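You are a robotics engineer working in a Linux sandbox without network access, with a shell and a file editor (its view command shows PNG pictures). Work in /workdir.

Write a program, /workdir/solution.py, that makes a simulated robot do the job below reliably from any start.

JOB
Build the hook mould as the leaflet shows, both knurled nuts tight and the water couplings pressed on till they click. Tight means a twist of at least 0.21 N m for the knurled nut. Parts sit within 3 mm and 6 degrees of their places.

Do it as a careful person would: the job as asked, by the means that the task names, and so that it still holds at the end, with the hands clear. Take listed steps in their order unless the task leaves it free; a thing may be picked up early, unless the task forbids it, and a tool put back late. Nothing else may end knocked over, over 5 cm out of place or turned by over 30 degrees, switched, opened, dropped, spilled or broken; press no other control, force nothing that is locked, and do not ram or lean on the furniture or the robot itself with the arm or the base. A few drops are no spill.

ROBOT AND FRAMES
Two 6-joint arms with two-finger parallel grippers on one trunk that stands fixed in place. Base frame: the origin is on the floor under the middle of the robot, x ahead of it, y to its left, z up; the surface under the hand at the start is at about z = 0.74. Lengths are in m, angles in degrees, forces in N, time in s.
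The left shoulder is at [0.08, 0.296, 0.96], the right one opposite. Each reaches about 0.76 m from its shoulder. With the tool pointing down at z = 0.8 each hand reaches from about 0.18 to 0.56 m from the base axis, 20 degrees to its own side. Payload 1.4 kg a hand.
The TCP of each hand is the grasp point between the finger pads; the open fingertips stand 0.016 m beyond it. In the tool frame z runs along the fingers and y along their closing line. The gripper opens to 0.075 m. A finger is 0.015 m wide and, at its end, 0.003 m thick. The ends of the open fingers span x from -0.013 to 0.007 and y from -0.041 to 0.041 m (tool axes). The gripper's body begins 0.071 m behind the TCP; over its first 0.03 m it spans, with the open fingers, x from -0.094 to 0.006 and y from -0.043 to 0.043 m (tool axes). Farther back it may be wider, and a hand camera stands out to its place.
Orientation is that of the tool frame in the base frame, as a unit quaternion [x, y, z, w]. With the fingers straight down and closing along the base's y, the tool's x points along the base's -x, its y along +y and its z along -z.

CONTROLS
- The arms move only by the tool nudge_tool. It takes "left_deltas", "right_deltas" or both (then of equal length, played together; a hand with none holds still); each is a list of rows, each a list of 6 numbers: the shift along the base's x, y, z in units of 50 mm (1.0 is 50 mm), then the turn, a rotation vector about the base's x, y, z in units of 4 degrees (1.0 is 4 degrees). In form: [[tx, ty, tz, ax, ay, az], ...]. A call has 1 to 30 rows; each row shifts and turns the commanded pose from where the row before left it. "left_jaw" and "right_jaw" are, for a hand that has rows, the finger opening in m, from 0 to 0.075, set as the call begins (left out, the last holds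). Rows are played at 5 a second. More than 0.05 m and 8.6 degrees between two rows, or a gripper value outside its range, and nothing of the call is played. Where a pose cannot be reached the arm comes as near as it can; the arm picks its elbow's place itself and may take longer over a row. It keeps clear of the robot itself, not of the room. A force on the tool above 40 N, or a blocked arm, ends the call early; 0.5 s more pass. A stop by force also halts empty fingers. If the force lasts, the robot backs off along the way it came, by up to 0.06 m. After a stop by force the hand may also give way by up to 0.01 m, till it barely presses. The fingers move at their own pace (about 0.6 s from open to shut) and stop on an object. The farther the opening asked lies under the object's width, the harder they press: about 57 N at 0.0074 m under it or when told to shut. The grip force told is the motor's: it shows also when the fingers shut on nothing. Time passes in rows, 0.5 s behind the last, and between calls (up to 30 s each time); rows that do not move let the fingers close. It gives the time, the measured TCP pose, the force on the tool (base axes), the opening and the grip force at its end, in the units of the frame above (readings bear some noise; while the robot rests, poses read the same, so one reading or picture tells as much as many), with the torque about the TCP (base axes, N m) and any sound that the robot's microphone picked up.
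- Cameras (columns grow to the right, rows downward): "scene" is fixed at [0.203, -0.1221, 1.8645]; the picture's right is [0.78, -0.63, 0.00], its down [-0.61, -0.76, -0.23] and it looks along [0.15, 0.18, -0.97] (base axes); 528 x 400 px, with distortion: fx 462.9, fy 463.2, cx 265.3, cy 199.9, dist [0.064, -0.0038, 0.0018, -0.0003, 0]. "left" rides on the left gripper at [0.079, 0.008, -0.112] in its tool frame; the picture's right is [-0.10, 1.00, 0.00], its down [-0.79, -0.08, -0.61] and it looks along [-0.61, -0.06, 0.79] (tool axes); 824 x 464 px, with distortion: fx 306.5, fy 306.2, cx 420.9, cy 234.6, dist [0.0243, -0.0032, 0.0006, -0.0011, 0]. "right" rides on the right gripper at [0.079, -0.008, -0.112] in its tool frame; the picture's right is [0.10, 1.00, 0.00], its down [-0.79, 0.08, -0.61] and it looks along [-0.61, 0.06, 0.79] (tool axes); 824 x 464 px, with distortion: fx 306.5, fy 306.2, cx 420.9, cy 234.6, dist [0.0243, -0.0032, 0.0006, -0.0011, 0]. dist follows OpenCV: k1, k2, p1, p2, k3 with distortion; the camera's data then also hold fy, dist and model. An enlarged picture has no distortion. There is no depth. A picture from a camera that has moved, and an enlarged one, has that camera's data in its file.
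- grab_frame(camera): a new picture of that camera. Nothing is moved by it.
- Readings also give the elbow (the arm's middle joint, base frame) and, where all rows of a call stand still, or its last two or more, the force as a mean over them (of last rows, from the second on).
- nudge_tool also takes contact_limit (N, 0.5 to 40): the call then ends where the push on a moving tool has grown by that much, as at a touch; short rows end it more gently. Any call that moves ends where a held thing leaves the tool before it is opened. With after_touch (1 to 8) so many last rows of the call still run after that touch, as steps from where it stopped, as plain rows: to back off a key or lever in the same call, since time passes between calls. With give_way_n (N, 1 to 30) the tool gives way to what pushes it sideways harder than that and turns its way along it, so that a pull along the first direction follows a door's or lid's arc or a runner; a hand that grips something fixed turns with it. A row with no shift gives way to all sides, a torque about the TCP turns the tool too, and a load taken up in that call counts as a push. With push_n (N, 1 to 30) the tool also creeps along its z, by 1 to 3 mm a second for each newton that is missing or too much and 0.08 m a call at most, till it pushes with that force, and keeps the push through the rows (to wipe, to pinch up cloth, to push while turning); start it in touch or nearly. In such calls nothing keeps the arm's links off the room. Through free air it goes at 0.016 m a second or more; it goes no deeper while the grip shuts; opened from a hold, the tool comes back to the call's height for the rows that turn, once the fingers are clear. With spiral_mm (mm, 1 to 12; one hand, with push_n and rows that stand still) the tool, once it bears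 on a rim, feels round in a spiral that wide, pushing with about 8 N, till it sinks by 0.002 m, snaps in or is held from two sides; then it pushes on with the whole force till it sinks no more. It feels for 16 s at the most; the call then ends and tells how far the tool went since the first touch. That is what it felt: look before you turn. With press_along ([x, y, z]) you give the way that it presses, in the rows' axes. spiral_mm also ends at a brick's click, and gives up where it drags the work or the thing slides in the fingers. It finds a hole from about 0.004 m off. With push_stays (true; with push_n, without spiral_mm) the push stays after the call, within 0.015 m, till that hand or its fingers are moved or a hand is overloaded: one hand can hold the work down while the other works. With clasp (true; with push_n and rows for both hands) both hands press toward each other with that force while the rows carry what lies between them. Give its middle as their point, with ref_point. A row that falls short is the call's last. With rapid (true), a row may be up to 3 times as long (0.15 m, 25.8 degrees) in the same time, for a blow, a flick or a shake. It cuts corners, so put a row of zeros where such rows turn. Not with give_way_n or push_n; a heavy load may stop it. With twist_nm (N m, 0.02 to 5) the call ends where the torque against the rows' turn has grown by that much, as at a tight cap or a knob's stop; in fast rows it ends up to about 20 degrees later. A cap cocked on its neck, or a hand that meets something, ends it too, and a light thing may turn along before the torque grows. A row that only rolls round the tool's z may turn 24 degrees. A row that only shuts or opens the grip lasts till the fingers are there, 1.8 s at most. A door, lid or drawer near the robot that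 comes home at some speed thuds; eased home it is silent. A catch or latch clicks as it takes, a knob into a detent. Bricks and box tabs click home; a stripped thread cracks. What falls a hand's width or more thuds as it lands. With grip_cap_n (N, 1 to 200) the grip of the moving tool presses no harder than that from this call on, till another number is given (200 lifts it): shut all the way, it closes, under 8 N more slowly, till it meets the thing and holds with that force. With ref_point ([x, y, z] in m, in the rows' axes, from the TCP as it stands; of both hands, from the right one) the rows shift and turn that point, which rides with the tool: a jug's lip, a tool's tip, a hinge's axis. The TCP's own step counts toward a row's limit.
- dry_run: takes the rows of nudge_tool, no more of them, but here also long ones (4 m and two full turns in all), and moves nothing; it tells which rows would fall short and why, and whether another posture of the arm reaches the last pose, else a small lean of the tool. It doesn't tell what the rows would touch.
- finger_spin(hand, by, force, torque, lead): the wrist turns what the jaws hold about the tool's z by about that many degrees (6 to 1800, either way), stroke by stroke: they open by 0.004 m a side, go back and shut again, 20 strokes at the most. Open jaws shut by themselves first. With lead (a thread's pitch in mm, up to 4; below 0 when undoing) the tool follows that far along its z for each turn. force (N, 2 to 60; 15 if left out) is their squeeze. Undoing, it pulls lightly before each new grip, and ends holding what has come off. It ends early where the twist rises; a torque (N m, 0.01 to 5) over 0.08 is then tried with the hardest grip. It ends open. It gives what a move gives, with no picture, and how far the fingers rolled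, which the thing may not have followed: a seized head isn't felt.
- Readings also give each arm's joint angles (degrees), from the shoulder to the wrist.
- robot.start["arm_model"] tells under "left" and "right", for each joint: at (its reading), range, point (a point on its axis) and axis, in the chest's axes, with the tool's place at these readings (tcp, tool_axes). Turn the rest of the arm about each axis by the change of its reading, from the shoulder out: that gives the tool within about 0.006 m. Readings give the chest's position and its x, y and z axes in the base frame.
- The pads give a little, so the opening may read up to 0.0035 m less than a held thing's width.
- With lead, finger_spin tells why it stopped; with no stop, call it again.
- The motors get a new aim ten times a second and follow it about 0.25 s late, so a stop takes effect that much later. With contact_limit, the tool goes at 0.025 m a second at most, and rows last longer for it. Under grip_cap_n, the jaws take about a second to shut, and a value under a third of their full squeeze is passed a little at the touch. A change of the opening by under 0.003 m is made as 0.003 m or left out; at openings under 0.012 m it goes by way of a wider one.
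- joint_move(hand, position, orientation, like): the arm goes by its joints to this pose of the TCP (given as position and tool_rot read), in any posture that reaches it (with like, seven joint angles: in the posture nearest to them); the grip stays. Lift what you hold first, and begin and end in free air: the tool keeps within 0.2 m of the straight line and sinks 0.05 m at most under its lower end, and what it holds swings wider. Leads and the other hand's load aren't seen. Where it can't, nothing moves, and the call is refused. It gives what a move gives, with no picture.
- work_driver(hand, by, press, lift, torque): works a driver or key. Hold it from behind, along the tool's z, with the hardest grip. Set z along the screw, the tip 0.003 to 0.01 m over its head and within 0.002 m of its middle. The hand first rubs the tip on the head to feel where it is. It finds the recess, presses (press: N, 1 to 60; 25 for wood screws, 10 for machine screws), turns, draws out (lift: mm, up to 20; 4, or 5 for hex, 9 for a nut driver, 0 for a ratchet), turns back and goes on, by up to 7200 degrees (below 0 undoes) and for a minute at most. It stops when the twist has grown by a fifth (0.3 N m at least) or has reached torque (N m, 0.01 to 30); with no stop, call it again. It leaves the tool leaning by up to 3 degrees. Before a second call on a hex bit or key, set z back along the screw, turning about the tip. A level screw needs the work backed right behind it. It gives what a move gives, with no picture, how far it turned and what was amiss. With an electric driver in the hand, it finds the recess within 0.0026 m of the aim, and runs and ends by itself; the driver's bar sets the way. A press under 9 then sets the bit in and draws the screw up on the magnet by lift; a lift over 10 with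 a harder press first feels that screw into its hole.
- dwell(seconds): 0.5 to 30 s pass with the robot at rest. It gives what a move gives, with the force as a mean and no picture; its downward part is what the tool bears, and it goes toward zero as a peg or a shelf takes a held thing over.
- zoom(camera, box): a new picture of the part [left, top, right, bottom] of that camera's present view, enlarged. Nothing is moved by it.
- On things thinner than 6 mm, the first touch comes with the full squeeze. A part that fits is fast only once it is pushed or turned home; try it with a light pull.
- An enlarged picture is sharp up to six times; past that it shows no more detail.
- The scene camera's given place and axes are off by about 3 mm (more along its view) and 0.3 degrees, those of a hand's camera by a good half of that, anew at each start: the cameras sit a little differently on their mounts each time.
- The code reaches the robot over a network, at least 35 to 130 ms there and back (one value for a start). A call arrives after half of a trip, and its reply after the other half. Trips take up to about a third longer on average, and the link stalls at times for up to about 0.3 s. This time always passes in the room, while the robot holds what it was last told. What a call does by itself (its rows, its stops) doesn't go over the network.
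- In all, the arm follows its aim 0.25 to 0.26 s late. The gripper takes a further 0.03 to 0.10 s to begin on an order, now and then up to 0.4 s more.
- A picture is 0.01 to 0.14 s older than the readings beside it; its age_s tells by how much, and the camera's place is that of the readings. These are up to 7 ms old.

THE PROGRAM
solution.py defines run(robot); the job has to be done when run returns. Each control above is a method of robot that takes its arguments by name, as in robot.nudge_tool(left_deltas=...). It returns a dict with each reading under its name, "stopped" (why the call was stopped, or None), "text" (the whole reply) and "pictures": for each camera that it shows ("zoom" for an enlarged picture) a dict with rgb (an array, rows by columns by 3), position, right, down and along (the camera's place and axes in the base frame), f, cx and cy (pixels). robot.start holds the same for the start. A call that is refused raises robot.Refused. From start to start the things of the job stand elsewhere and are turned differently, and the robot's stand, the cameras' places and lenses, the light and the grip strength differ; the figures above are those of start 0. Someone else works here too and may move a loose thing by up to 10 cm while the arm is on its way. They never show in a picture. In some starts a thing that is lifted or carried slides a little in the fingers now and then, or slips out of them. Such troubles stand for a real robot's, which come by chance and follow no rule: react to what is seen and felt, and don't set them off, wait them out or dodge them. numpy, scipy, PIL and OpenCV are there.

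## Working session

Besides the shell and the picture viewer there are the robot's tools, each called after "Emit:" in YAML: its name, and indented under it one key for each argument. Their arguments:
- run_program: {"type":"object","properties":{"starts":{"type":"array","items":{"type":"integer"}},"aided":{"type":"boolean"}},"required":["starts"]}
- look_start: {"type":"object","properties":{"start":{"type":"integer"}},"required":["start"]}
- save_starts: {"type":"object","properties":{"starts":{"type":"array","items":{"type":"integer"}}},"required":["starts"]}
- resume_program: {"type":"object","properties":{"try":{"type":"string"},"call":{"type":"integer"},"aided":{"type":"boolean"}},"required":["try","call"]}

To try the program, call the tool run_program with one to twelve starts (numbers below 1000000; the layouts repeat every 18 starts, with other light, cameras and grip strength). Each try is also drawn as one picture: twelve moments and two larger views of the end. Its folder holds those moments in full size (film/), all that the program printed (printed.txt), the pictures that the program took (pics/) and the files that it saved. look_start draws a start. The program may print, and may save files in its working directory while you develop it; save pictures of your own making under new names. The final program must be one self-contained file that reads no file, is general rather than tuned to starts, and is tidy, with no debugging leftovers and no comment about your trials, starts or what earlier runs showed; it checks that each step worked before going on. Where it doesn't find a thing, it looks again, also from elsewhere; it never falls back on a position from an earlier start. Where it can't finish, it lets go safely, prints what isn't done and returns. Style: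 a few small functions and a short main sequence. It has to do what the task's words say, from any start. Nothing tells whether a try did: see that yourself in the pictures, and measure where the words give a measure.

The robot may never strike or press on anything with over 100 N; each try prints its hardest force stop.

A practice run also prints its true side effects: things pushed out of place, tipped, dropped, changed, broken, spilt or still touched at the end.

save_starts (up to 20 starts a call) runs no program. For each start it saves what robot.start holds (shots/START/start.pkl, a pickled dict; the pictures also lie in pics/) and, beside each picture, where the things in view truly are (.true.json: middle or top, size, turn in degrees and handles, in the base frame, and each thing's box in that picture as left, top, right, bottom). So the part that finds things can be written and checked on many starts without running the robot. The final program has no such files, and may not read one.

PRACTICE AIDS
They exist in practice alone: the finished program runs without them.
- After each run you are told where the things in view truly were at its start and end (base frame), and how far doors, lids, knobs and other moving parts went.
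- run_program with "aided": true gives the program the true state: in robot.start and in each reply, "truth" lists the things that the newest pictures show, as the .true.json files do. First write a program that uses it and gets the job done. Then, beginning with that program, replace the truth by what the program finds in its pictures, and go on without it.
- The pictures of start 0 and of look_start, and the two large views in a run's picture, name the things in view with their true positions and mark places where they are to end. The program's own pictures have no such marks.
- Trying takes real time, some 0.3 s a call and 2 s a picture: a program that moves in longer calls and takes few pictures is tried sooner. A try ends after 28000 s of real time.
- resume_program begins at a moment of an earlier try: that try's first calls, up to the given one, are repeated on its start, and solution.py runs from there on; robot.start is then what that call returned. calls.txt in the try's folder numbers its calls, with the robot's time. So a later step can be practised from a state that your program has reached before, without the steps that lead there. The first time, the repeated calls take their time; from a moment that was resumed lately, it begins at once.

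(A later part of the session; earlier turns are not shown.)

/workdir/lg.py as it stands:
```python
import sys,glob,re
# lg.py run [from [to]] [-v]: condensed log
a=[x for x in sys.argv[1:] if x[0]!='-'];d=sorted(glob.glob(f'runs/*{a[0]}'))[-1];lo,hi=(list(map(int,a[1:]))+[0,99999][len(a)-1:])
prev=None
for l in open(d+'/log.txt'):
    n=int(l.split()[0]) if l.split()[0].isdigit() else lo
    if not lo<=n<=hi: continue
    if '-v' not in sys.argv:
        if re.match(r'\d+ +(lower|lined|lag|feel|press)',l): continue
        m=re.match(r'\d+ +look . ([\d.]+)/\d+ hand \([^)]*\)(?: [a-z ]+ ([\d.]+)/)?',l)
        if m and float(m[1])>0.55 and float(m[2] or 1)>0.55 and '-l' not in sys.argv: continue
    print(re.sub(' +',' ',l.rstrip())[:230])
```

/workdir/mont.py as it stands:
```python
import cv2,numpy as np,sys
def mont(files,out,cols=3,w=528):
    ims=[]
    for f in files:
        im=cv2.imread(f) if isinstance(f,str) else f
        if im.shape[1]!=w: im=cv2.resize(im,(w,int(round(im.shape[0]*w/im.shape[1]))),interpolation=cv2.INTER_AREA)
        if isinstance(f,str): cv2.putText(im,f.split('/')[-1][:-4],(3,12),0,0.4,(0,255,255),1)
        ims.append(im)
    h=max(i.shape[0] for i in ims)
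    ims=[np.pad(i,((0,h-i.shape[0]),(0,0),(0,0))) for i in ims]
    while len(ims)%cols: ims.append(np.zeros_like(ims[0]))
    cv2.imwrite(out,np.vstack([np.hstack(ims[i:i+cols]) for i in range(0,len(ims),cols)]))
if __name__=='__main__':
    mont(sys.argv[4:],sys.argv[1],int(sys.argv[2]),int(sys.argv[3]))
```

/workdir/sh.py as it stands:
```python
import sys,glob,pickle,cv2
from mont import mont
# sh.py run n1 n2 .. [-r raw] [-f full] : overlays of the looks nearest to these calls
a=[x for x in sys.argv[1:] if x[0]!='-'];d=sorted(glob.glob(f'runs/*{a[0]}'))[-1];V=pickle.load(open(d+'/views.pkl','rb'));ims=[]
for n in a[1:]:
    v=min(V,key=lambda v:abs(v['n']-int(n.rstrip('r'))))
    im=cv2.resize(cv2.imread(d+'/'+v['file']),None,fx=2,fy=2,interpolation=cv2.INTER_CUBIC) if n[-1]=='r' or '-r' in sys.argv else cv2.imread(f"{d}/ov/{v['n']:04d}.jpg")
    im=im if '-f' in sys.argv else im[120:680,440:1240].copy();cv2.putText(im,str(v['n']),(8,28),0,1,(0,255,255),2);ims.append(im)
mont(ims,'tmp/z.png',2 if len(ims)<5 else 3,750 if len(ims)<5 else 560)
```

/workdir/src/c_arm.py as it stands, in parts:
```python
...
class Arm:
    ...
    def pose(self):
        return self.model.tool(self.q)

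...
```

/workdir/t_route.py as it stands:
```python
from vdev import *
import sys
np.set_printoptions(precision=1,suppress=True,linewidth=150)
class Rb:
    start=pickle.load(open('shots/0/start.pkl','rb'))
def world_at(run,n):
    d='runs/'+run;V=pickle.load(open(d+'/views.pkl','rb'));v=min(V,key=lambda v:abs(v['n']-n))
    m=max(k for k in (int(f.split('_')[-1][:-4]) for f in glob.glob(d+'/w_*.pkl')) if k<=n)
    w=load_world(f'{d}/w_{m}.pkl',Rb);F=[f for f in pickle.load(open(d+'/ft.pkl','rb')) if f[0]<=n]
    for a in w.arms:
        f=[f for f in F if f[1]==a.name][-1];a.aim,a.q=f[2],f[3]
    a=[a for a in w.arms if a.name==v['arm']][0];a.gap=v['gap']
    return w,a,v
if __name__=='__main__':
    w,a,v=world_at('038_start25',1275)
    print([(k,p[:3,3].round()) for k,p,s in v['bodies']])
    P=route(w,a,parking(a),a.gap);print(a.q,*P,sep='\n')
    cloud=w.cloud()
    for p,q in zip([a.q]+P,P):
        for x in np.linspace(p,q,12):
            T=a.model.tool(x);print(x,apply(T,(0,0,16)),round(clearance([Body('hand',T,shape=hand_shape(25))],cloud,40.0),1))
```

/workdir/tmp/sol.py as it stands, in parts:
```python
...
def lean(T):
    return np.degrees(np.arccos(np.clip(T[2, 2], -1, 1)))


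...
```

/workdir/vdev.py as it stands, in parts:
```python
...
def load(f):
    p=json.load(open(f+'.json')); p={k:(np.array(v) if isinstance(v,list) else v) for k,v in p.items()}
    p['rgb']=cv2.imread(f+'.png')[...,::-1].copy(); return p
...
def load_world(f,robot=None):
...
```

View /workdir/tmp/m.png

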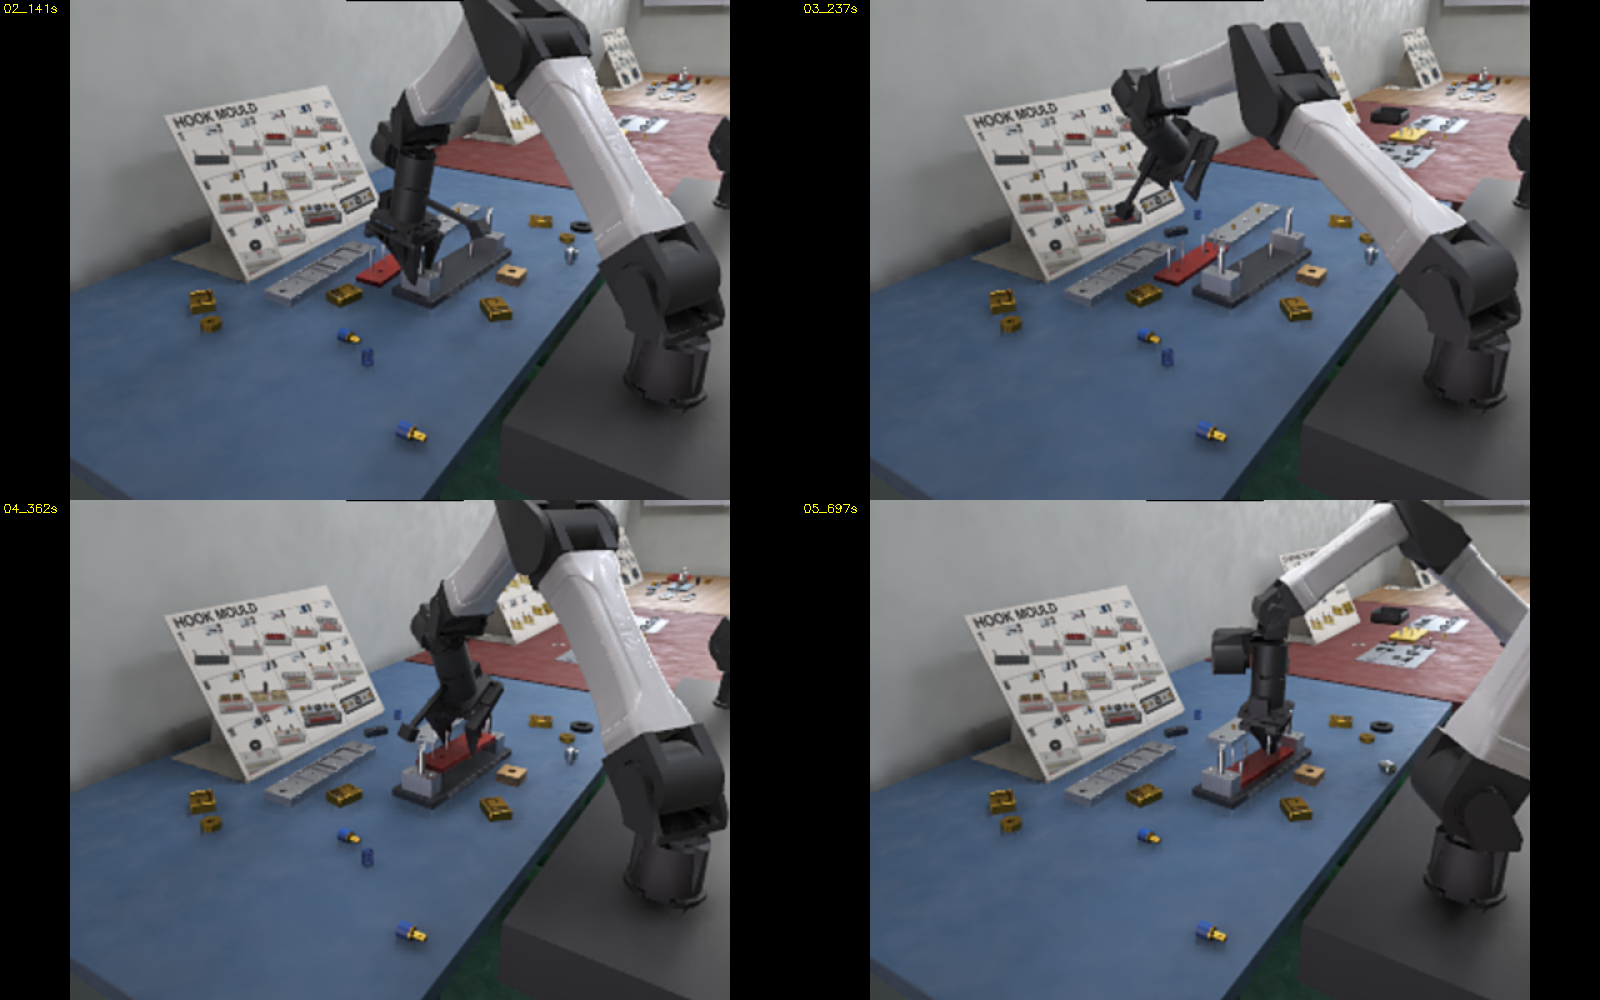

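```bash
cd /workdir && cat > t_stat4.py <<'E'
import glob,pickle,sys,numpy as np
A=[]
for d in sorted(sum((glob.glob(f'runs/{r}_*') for r in sys.argv[1:]),[])):
    F=pickle.load(open(d+'/ft.pkl','rb'))
    B=np.array([(f[2][2],abs(f[2][2]-f[3][2]),f[1]=='left',f[6] is not None,f[2][1]) for f in F]);A.append(B)
    for side in (1,0):
        C=B[(B[:,0]<38)&(B[:,2]==side)&(B[:,3]==0)]
        if len(C)>2: print(d[5:],'L%d'%(int(d[-3:])%18),'rl'[side],len(C),'aim q3 min %.0f med %.0f'%(C[:,0].min(),np.median(C[:,0])),'q2 med %.0f'%np.median(C[:,4]),'lag med %.1f max %.1f'%(np.median(C[:,1]),C[:,1].max()))
A=np.vstack(A)
for a,b in zip((20,28,30,32,34,36,38,41,45,50,60),(28,30,32,34,36,38,41,45,50,60,200)):
    C=A[(A[:,0]>=a)&(A[:,0]<b)&(A[:,3]==0)];print(a,b,len(C),np.percentile(C[:,1],[50,75,90]).round(1))
E
python t_stat4.py 041 044 047
```

```text
041_start204 L6 l 7 aim q3 min 29 med 37 q2 med 68 lag med 1.6 max 2.2
041_start213 L15 r 7 aim q3 min 26 med 28 q2 med 75 lag med 6.9 max 9.6
044_start235 L1 l 37 aim q3 min 26 med 36 q2 med 80 lag med 1.4 max 6.4
044_start235 L1 r 12 aim q3 min 30 med 32 q2 med 80 lag med 2.2 max 4.4
044_start240 L6 l 13 aim q3 min 27 med 31 q2 med 75 lag med 1.3 max 3.0
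044_start240 L6 r 12 aim q3 min 34 med 37 q2 med 78 lag med 0.5 max 1.5
044_start244 L10 l 45 aim q3 min 28 med 37 q2 med 64 lag med 0.9 max 4.3
047_start253 L1 l 184 aim q3 min 26 med 30 q2 med 80 lag med 1.9 max 15.8
047_start254 L2 r 3 aim q3 min 28 med 34 q2 med 58 lag med 0.5 max 0.6
047_start260 L8 l 5 aim q3 min 35 med 36 q2 med 72 lag med 2.3 max 3.8
047_start262 L10 l 17 aim q3 min 30 med 37 q2 med 63 lag med 3.2 max 5.0
047_start262 L10 r 9 aim q3 min 28 med 32 q2 med 84 lag med 0.8 max 2.5
047_start267 L15 r 10 aim q3 min 28 med 31 q2 med 73 lag med 1.2 max 2.5
20 28 70 [2.4 4.4 5.9]
28 30 49 [1.7 3.4 4.5]
30 32 58 [1.7 2.4 3.7]
32 34 59 [1.4 2.3 4.2]
34 36 47 [1.5 3.  4. ]
36 38 89 [1.1 1.8 3.4]
38 41 194 [1.4 2.9 3.5]
41 45 159 [0.7 1.5 2.1]
45 50 421 [0.5 1.  1.4]
50 60 1187 [0.6 1.1 1.7]
60 200 14455 [0.4 0.7 1.1]
```

```bash
cd /workdir && python lg.py 047_start253 261 1060 | grep -v " rub \|astray\|MARK" | cut -c1-170 | head -100
```

```text
261 ended 31.64
267 look l 0.50/512 hand (1.4 1.9 -1.3 -0.3 0.1 -0.1) ejector plate 0.75/193 true(-11.9 4.6 -2.8 -0.4 -0.6) insert:0.28 bush:0.26 cover plate:0.34
271 look l 0.40/535 hand (0.3 -0.6 0.4 0.2 -0.0 -0.1) ejector plate 0.66/193 true(-11.7 4.9 -2.5 0.1 -0.2) base:0.10 insert:0.23 spring:0.23 bush:0.19 cover plate:0.37
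277 ended 32.06
281 look l 0.45/506 hand (0.6 1.7 -1.8 -0.3 0.1 -0.2) ejector plate 0.73/194 true(-13.7 3.8 -3.7 -0.3 -0.2) base:0.34 insert:0.43 insert:0.27 spring:0.12 bush:0.22 cover 
286 look l 0.38/534 hand (0.4 0.0 -0.3 0.0 0.0 -0.2) ejector plate 0.68/193 true(-15.3 2.7 -3.4 0.0 0.8) base:0.10 insert:0.22 insert:0.24 spring:0.16 bush:0.25 cover pla
292 ended 33.09
293 PRINT the ejector plate does not go in
306 PLAN left ejector plate (505.5 27.0) cost 22.30 w 53 tilt 30 to (294.6 -106.8) stage 0>0 tilt 30
337 look l 0.51/730 hand (5.7 3.8 0.5 -1.1 -0.1 -0.6) ejector plate 0.32/239 true(-6.8 3.8 10.5 -1.3 7.0) bush:0.10 ejector plate:0.32
337 PLAN right ejector plate (302.1 -111.2) cost 1.45 w 50 tilt 10 to (411.0 -1.2) tilt 10
340 look r 0.50/714 hand (0.5 -0.4 -0.3 0.1 0.1 0.2) ejector plate 0.16/162 true(-6.8 3.8 10.5 -1.3 7.0) spacer:0.38 bush:0.12 ejector plate:0.16
340 PRINT the ejector plate is not where it was
367 PLAN left ejector plate (295.7 -103.9) cost 2.87 w 50 tilt 20 to (411.0 -1.2) tilt 20
370 look l 0.68/635 hand (1.5 2.2 2.0 -0.1 -0.1 0.1) ejector plate 0.51/170 true(-1.2 -4.3 10.5 0.9 7.0)
372 look l 0.60/580 hand (-1.5 -0.8 0.6 0.0 -0.0 0.3) ejector plate 0.43/213 true(-1.2 -4.3 10.5 0.9 7.0) ejector plate:0.43
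376 look l 0.62/549 hand (1.0 1.1 -0.9 -0.0 0.1 -0.2) ejector plate 0.47/215 true(-0.2 -4.2 10.5 -0.3 7.0)
380 look l 0.36/589 hand (2.6 0.6 0.5 -0.0 0.2 -0.3) ejector plate 0.76/217 true(9.2 -10.4 16.1 0.8 1.8) base:0.05 spacer:0.28 insert:0.42 cover plate:0.08 runner bar:0.2
408 ended -0.91
413 seated 0.79 0.85 (0.0 -0.2 0.3 -1.0 -0.1 -0.1)
413 PLAN left spring (405.0 299.2) cost 4.88 w 15.60 tilt 0 to (260.1 64.5) stage 0>0 tilt 0
437 PLAN right spring (259.1 64.8) cost 1.07 w 15.60 tilt 0 to (403.8 -49.7) tilt 0
470 ended -0.45
474 seated 0.78 0.31 (0.4 0.5 0.2 -0.4 0.6 0.0)
474 PLAN right spring (635.8 -194.8) cost 8.27 w 15.60 tilt 48 to (418.2 47.2) tilt 48
476 look r 0.21/132 hand (-0.0 0.3 0.2 -0.0 0.0 -0.0) spring 0.24/50 true(1.8 -0.5 0.6 0.0 0.0) runner bar:0.21 spring:0.24
509 ended 20.49
528 ended 20.29
532 look r 0.63/708 hand (0.6 0.7 -0.2 -0.1 0.1 -0.1) spring 0.55/43 true(1.1 0.5 -0.8 0.0 3.8)
560 ended 0.79
564 seated 0.64 -0.02 (-0.1 0.2 -0.1 -0.0 -0.6 -0.0)
567 look l 0.55/702 hand (-2.1 -2.4 -0.9 0.2 -0.4 0.2) spring 0.40/6 true(-1.0 0.2 0.7 0.0 -0.6) insert:0.41 insert:0.34 nut:0.21
567 PLAN left pocket plate (615.7 112.9) cost 25.41 w 21 tilt 41 to (555.1 300.1) stage 0>0 tilt 40
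571 swinging (-0.1 0.9 -2.1)
583 PLAN left pocket plate (556.8 287.6) cost 3.30 w 56 tilt 30 to (411.0 -1.2) tilt 30
585 look l 0.54/1278 hand (-3.9 0.9 6.9 0.1 -0.2 -0.2) pocket plate 0.43/448 true(0.6 -7.2 0.0 -0.1 0.0) insert:0.16 runner bar:0.41 insert:0.38 nut:0.32 pocket plate:0.4
635 ended -1.58
641 seated 0.79 0.34 (-0.4 0.6 0.1 -0.2 -0.1 0.0)
641 PLAN left insert (302.3 91.8) cost 2.16 w 48 tilt 10 to (414.5 27.2) tilt 10
672 ended -1.23
676 seated 0.77 1.75 (0.5 -0.2 1.2 -0.4 -1.4 -0.1)
676 PLAN left insert (530.1 167.7) cost 3.80 w 48 tilt 30 to (420.4 67.5) tilt 30
691 ! nudge_tool stopped in row 2 (left hand): the held thing left the tool; the commanded pose is now the measured one
691 PRINT stopped in row 2 (left hand): the held thing left the tool; the commanded pose is now the measured one
694 PLAN right insert (354.2 -312.2) cost 4.09 w 48 tilt 0 to (401.1 -69.3) tilt 0
728 ended 1.14
731 ! nudge_tool stopped in row 3 (right hand): the held thing left the tool; the commanded pose is now the measured one
731 PRINT stopped in row 3 (right hand): the held thing left the tool; the commanded pose is now the measured one
734 PLAN left insert (712.9 292.8) cost 17.20 w 55 tilt 54 to (465.6 353.9) stage 0>0 tilt 54
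737 look l 0.07/208 hand (0.2 -0.0 0.1 0.0 0.0 -0.0) insert 0.07/156 true(-1.3 1.3 0.2 -1.1 0.0) insert:0.07 nut:0.08
737 PRINT the insert is not where it was
742 look l 0.03/26 hand (0.3 0.0 0.3 -0.0 0.1 0.0) runner bar:0.04
744 PLAN left insert (530.9 171.2) cost 3.79 w 48 tilt 30 to (421.3 66.8) tilt 30
786 ended -0.88
790 seated 0.79 0.66 (0.3 -0.1 0.2 -0.2 -1.1 0.1)
792 look l 0.30/62 hand (-0.3 -1.0 -0.4 0.1 -0.1 0.1) runner bar:0.30 nut:0.41
794 PLAN left insert (689.5 290.2) cost 21.38 w 55 tilt 44 to (292.6 46.6) stage 0>0 tilt 54
796 look l 0.15/182 hand (-0.1 0.0 0.0 -0.0 -0.0 0.0) insert 0.17/154 true(20.7 4.9 -12.5 -8.9 -11.9) nut:0.06 insert:0.17
796 PRINT the insert is not where it was
801 look l 0.19/203 hand (-1.7 0.2 -1.7 -0.1 -0.4 -0.2) base:0.07 spacer:0.21 pocket plate:0.02 coupling:0.04 cover plate:0.39 runner bar:0.05
803 look l 0.54/31 hand (-1.2 -0.5 -1.4 0.2 -0.2 -0.0)
815 PLAN right insert (327.5 -33.1) cost 14.47 w 35.30 tilt 47 to (299.0 -126.7) stage 180>90 tilt 42
824 look r 0.66/841 hand (0.5 0.6 -0.5 -0.0 -0.1 -0.1) insert 0.53/67 true(64.4 -32.7 60.7 -3.6 -174.7)
832 PRINT the fingers missed the insert
835 PLAN right insert (338.1 -37.2) cost 16.18 w 35.30 tilt 49 to (296.5 -97.9) stage 180>90 tilt 36
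841 look r 0.65/774 hand (0.4 0.4 -0.3 -0.0 0.0 -0.1) insert 0.44/69 true(65.7 -30.0 61.0 -0.9 -178.4) insert:0.44
849 PRINT the fingers missed the insert
852 PLAN left insert (336.3 -39.7) cost 16.81 w 35.30 tilt 47 to (324.8 261.3) stage 180>90 tilt 42
868 PRINT held up (-0.6 4.0 2.9 5.7 6.6 -1.1) (0.3 1.0 0.7 1.8 2.0 0.2) 10.02 9.28
869 PRINT the fingers do not get round the insert
872 PLAN right insert (337.7 -41.8) cost 18.48 w 35.30 tilt 47 to (291.2 -125.5) stage 180>90 tilt 42
885 PRINT the fingers missed the insert
888 PLAN left insert (336.1 -39.8) cost 18.84 w 35.30 tilt 49 to (294.0 130.5) stage 180>90 tilt 42
899 PRINT held up (0.2 3.2 1.9 3.4 4.7 -0.5) (-0.0 -0.1 0.2 -1.0 -0.2 1.1) 9.88 11.26
900 PRINT the fingers do not get round the insert
903 PLAN right insert (335.4 -40.7) cost 20.64 w 35.30 tilt 51 to (295.2 -118.4) stage 180>90 tilt 42
906 look r 0.67/1133 hand (0.4 0.6 -0.3 -0.1 0.1 -0.1) insert 0.34/84 true(66.0 -29.2 55.0 -5.9 -176.2) insert:0.34
906 PRINT the insert is not where it was
909 PLAN left insert (326.3 -37.4) cost 14.93 w 35.30 tilt 54 to (309.1 141.7) stage 180>90 tilt 36
912 look l 0.67/726 hand (4.2 3.5 7.2 -0.1 0.4 -1.5) insert 0.46/80 true(77.2 -33.1 56.4 82.2 -177.1)
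920 PRINT the fingers missed the insert
923 PLAN left insert (324.2 -27.8) cost 16.98 w 35.30 tilt 53 to (329.1 159.5) stage 180>90 tilt 36
925 look l 0.70/758 hand (1.9 -0.8 0.8 0.1 0.2 -0.1) insert 0.44/77 true(77.6 -42.1 53.6 82.4 -178.2) insert:0.44
925 PRINT the insert is not where it was
928 PLAN left insert (328.3 -47.5) cost 17.94 w 35.30 tilt 18 to (309.7 -45.2) stage 180>180 tilt 20
930 look l 0.76/921 hand (2.3 1.2 -3.1 0.5 0.3 0.2) insert 0.51/76 true(75.5 -27.6 59.0 82.2 -178.3)
944 PRINT the fingers missed the insert
947 PLAN right insert (326.5 -46.1) cost 24.43 w 35.30 tilt 7 to (320.9 -44.1) stage 180>180 tilt 10
950 look r 0.72/810 hand (-0.4 0.1 0.9 0.1 -0.0 0.2) insert 0.18/68 true(75.4 -23.1 63.0 82.7 -175.8) insert:0.18
950 PRINT the insert is not where it was
953 PRINT there is no way to take the insert
986 look l 0.48/367 hand (2.3 -0.3 1.2 0.1 0.4 -0.4) pocket plate:0.36 insert:0.15 coupling:0.39
1010 PRINT there is no way to take the insert
1012 PRINT there is no way to take the insert
1014 PLAN left insert (690.2 295.9) cost 23.11 w 55 tilt 47 to (266.2 81.4) stage 0>0 tilt 54
1016 swinging (-0.4 0.5 -2.4)
1018 look l 0.10/166 hand (0.2 -0.0 0.1 0.0 0.0 -0.0) insert 0.11/165 true(19.4 -1.2 -13.0 -3.5 -7.8) insert:0.11
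1018 PRINT the insert is not where it was
1023 look l 0.04/57 hand (0.1 -0.1 0.1 0.0 0.0 0.0) nut:0.08 runner bar:0.01
1029 PLAN left insert (715.3 293.0) cost 25.75 w 55 tilt 54 to (306.7 85.0) stage 0>0 tilt 54
```

```bash
cd /workdir && cat > t_w.py <<'E'
from t_route import *
run=sys.argv[1]
for n in sys.argv[3:]:
    m=min((int(f.split('_')[-1][:-4]) for f in glob.glob(f'runs/{run}/w_*.pkl')),key=lambda k:abs(k-int(n)))
    w=load_world(f'runs/{run}/w_{m}.pkl',Rb)
    print(m,'base',w.base.pose[:2,3],*[f'{b.kind}{b.pose[:3,3]}{"P"*b.perched}{lean(b.stance):.0f}' for b in w.loose if b.kind[:3] in sys.argv[2]],w.fallen,list(w.dropped))
E
python t_w.py 047_start253 bus,woo,ins 26 110 130 154 168 203 306 337 367 413 734 790 815 | cut -c1-330; python sh.py 047_start253 165 337 340 803 -f
```

```text
28 base [411.   -1.2] insert[ 353.8 -313.8  740. ]0 insert[529.6 168.3 740. ]0 insert[301.3  91.6 740. ]0 insert[709.8 291.9 740. ]0 wooden block[318.3 -30.8 740. ]0 bush[ 247.6 -147.5  740. ]0 set() []
110 base [411.   -1.2] insert[ 354.6 -310.1  740. ]0 insert[529.2 169.2 740. ]0 insert[301.2  91.3 740. ]0 insert[710.9 296.4 740. ]0 wooden block[319.4 -28.7 740. ]0 bush[ 247.5 -151.6  740. ]0 set() []
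130 base [411.   -1.2] insert[ 354.6 -310.1  740. ]0 insert[529.2 169.2 740. ]0 insert[300.8  92.4 740. ]0 insert[710.9 296.4 740. ]0 wooden block[318.5 -30.3 740. ]0 bush[ 247.5 -151.6  740. ]0 set() []
154 base [411.   -1.2] insert[ 351.2 -311.5  740. ]0 insert[529.2 169.2 740. ]0 insert[301.6  91.7 740. ]0 insert[710.9 296.4 740. ]0 wooden block[320.8 -26.3 740. ]0 bush[ 222.3 -136.4  740. ]0 {'ejector plate'} []
168 base [411.   -1.2] insert[ 351.4 -311.8  740. ]0 insert[530.3 168.  740. ]0 insert[301.6  91.7 740. ]0 insert[712.3 294.1 740. ]0 wooden block[317.6 -31.9 740. ]0 bush[ 222.3 -136.4  740. ]0 {'ejector plate'} []
203 base [411.   -1.2] insert[ 351.6 -312.4  740. ]0 insert[531.2 167.5 740. ]0 insert[301.6  91.7 740. ]0 insert[713.5 292.9 740. ]0 bush[ 222.3 -136.4  740. ]0 {'ejector plate'} []
306 base [411.   -1.2] insert[ 351.6 -312.4  740. ]0 insert[531.1 167.7 740. ]0 insert[303.1  92.  740. ]0 insert[713.5 292.9 740. ]0 bush[ 222.3 -136.4  740. ]0 {'ejector plate'} []
337 base [411.   -1.2] insert[ 356.2 -308.7  740. ]0 insert[531.7 168.3 740. ]0 insert[303.1  92.  740. ]0 insert[710.9 292.8 740. ]0 bush[ 222.3 -136.4  740. ]0 {'ejector plate'} []
343 base [411.   -1.2] insert[ 356.2 -308.7  740. ]0 insert[531.7 168.3 740. ]0 insert[303.1  92.5 740. ]0 insert[710.9 292.8 740. ]0 bush[ 245.6 -144.8  740. ]0 {'ejector plate'} []
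413 base [411.   -1.2] insert[ 353.9 -311.8  740. ]0 insert[531.7 168.3 740. ]0 insert[713.6 293.5 740. ]0 insert[303.1  92.1 740. ]0 bush[ 245.9 -145.3  740. ]0 {'ejector plate'} []
734 base [411.   -1.2] insert[712.9 292.8 740. ]0 {'insert', 'pocket plate', 'ejector plate', 'spring'} ['insert']
790 base [411.   -1.2] {'insert', 'pocket plate', 'ejector plate', 'spring'} ['insert']
799 base [411.   -1.2] {'insert', 'pocket plate', 'ejector plate', 'spring'} ['insert']
```

View /workdir/tmp/z.png

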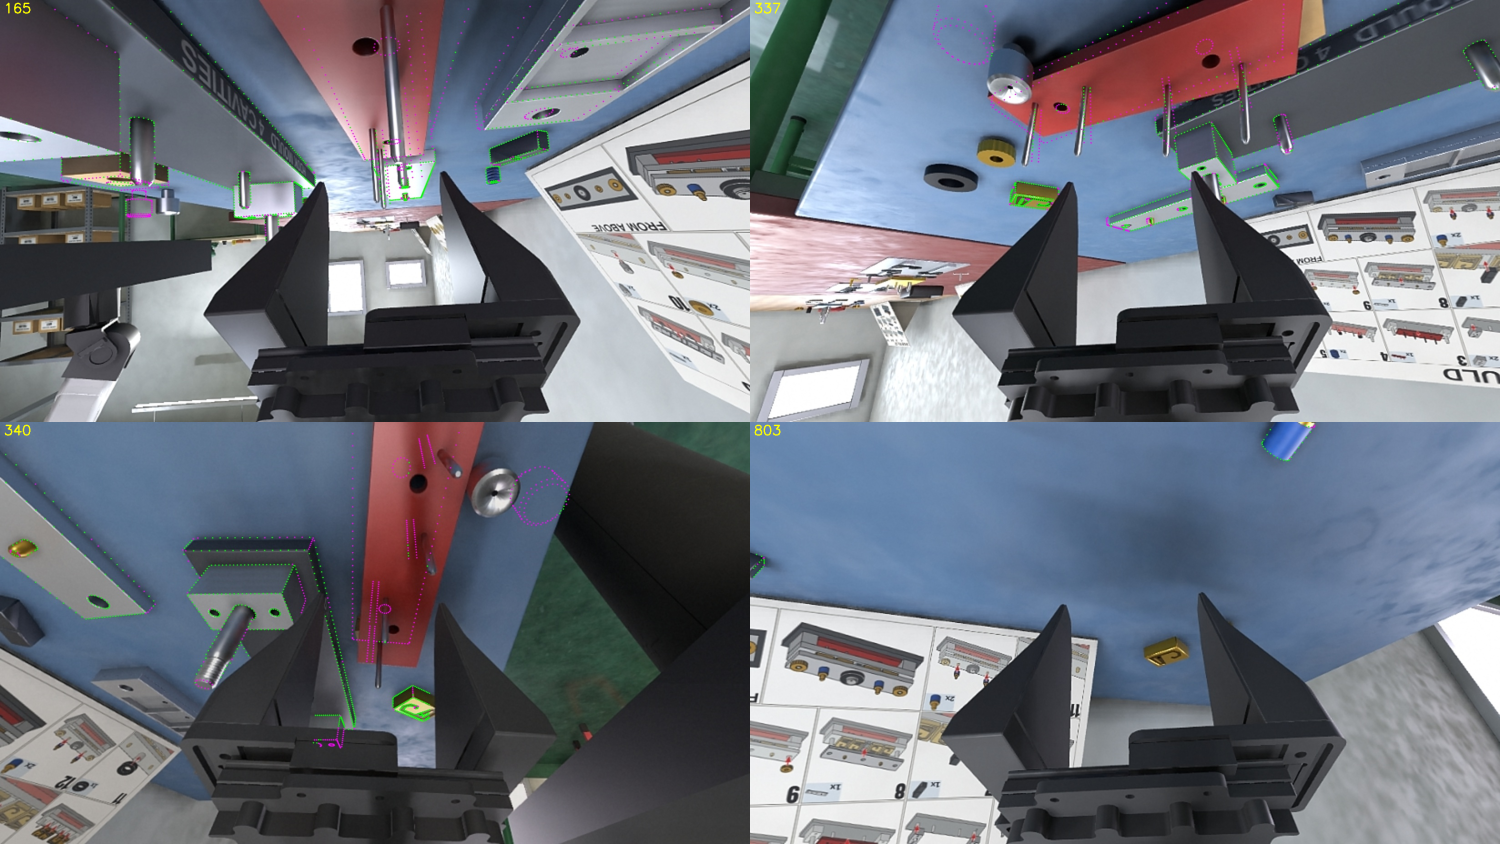

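```bash
cd /workdir && wc -l src/*.py && cat harness.py && cat build.py && cat plain.py
```

```text
  174 src/a_geometry.py
   85 src/b_parts.py
  231 src/c_arm.py
  209 src/d_fit.py
  213 src/e_find.py
  212 src/f_world.py
  245 src/g_plan.py
  439 src/h_work.py
 1808 total
from vdev import *
import vdev
CAP=2100
class Counted:
    def __init__(s,robot): s.robot,s.n,s.start,s.Refused,s.time,s.truth=robot,0,robot.start,robot.Refused,0,[]
    def __getattr__(s,name):
        def call(**k):
            if s.n>CAP: raise SystemExit('call cap')
            r=getattr(s.robot,name)(**k);s.n+=1
            s.time=r.get('time_s',s.time)
            if r.get('truth') is not None and name=='grab_frame': s.truth=r['truth']
            if 'heard' in r['text']: log('keys',[k for k in r if not k.startswith(('left','right'))],r.get('heard'))
            if r.get('stopped') or 'short' in r['text'] or 'heard' in r['text'] or name not in('nudge_tool','grab_frame'): log('  !',name,r.get('stopped'),brief(r['text']))
            return r
        return call
def brief(t): return ' | '.join(l for l in t.split('\n') if not l.startswith(('left_','right_','chest','time_s','stop','left joints','right joints')))[:300]
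def fmt(x): return f'{x:.2f}' if isinstance(x,float) else '('+' '.join(f'{v:.1f}' for v in x)+')' if isinstance(x,(tuple,np.ndarray)) else str(x)
def log(*a): print(R.n,*map(fmt,a),file=LOG,flush=True)
def true_pose(w,b):
    T=R.truth['things'] if isinstance(R.truth,dict) else R.truth
    if not T: return ''
    base=[t for t in T if t['name']=='mould base'];B=getattr(w,'tb',None)
    if base: B=w.tb=flat(base[0]['centre'][0]*1e3,base[0]['centre'][1]*1e3,TABLE,base[0]['yaw'])
    if B is None: return ''
    G=min((w.base.pose@flat(0,0,0,a)@inv(B) for a in (0,180)),key=lambda G:abs(heading(G)))
    c=apply(b.pose,(0,0,{'cover plate':22,'ejector plate':55,'bush':30}.get(b.kind,b.shape.high[2])/2));L=[(apply(G,np.array(t['centre'])*1e3)-c,t) for t in T if NAMES.get(t['name'])==b.kind]
    if not L: return ''
    d,t=min(L,key=lambda x:norm(x[0]));return 'true'+fmt(np.r_[d,(t['yaw']+heading(G)-heading(b.pose)+90)%180-90 if TURNS[b.kind] else 0,t['tilt']-lean(b.pose)])
def seen(w,view,bodies,res,share):
    b=view.arm.held or getattr(w,'focus',None);a=view.arm
    log('  look',a.name[0],f'{share:.2f}/{sum(res.seen.values()):.0f}','hand',to_twist(inv(a.model.tool(view.q))@view.hand.pose),*([b.kind,f'{res.share[b]:.2f}/{res.seen[b]:.0f}',true_pose(w,b)] if b in bodies else []),*[f'{x.kind}:{res.share[x]:.2f}' for x in bodies if res.share[x]<0.45 and res.seen[x]>10])
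    VIEWS.append(dict(n=R.n,arm=a.name,q=view.q,gap=a.gap,mount=a.mount,hand=view.hand.pose,held=a.held and bodies.index(a.held),bodies=[(x.kind,x.pose,x.stance) for x in bodies],file=getattr(view,'file',None)))
    cv2.imwrite(f'ov/{R.n:04d}.jpg',draw(view,bodies,[view.hand],2))
def mark(w,k):
    save_world(w,f'w_{R.n}.pkl');log('MARK',k,f't={R.time:.0f} cpu={time.process_time():.0f}')
def plan(w,m):
    w.focus=m.body;H=m.body.pose@m.grasp
    log('PLAN',m.arm.name,m.body.kind,m.body.pose[:2,3],'cost',float(m.cost),'w',m.width,'tilt',round(180-lean(H)),'to',m.goal[:2,3],f'stage {lean(m.body.stance):.0f}>{lean(m.stance):.0f}' if m.stance is not None else '', 'tilt',round(180-lean(m.goal@m.grasp)))
def call(a):
    FT.append((R.n,a.name,a.aim.copy(),a.q.copy(),a.reply[a.name+'_ft_force'],a.reply[a.name+'_moment'],a.held and a.held.kind))
    if np.abs(a.aim-a.q).max()>5: log('  lag',a.aim-a.q,a.q)
FT=[];VIEWS=[]
_look=Arm.look
def look(a,*k):
    v=_look(a,*k);v.file=max(glob.glob('pics/*.png'),key=lambda f:int(os.path.basename(f).split('_')[0]));return v
Arm.look=look
def go(robot,main=None):
    global R,LOG
    R=Counted(robot);LOG=open('log.txt','w');os.makedirs('ov',exist_ok=True)
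    vdev.NOTE,vdev.SEEN,vdev.MARK,vdev.PLAN,vdev.CALL=log,seen,mark,plan,call
    vdev.print=lambda *a:(log('PRINT',*a),print(R.n,*a))
    try:
        if robot.start.get('time_s',1)>0:
            f=open('/workdir/tmp/resume.txt').read().strip()
            R.n=int(f[:-4].split('_')[-1]);log('resume',f);w=load_world('/workdir/'+f,R)
            (main or vdev.assemble)(w)
        else: vdev.run(R)
    except SystemExit: log('PRINT call cap')
    finally: log('rss',__import__('resource').getrusage(0).ru_maxrss//1024);pickle.dump(FT,open('ft.pkl','wb'));pickle.dump(VIEWS,open('views.pkl','wb'));log('END cpu',time.process_time())
import glob,re,sys
s='\n\n'.join(open(f).read().strip('\n')+'\n' for f in sorted(glob.glob('/workdir/src/*.py')))
s=''.join(l for l in s.splitlines(True) if not l.rstrip().endswith('#D'))
open('/workdir/'+(sys.argv[1] if len(sys.argv)>1 else 'solution.py'),'w').write(s)
print(len(s.splitlines()),'lines; longest',max(map(len,s.splitlines())))
import sys
sys.path.insert(0,'/workdir')
import harness,vdev
def run(robot): harness.go(robot)
```

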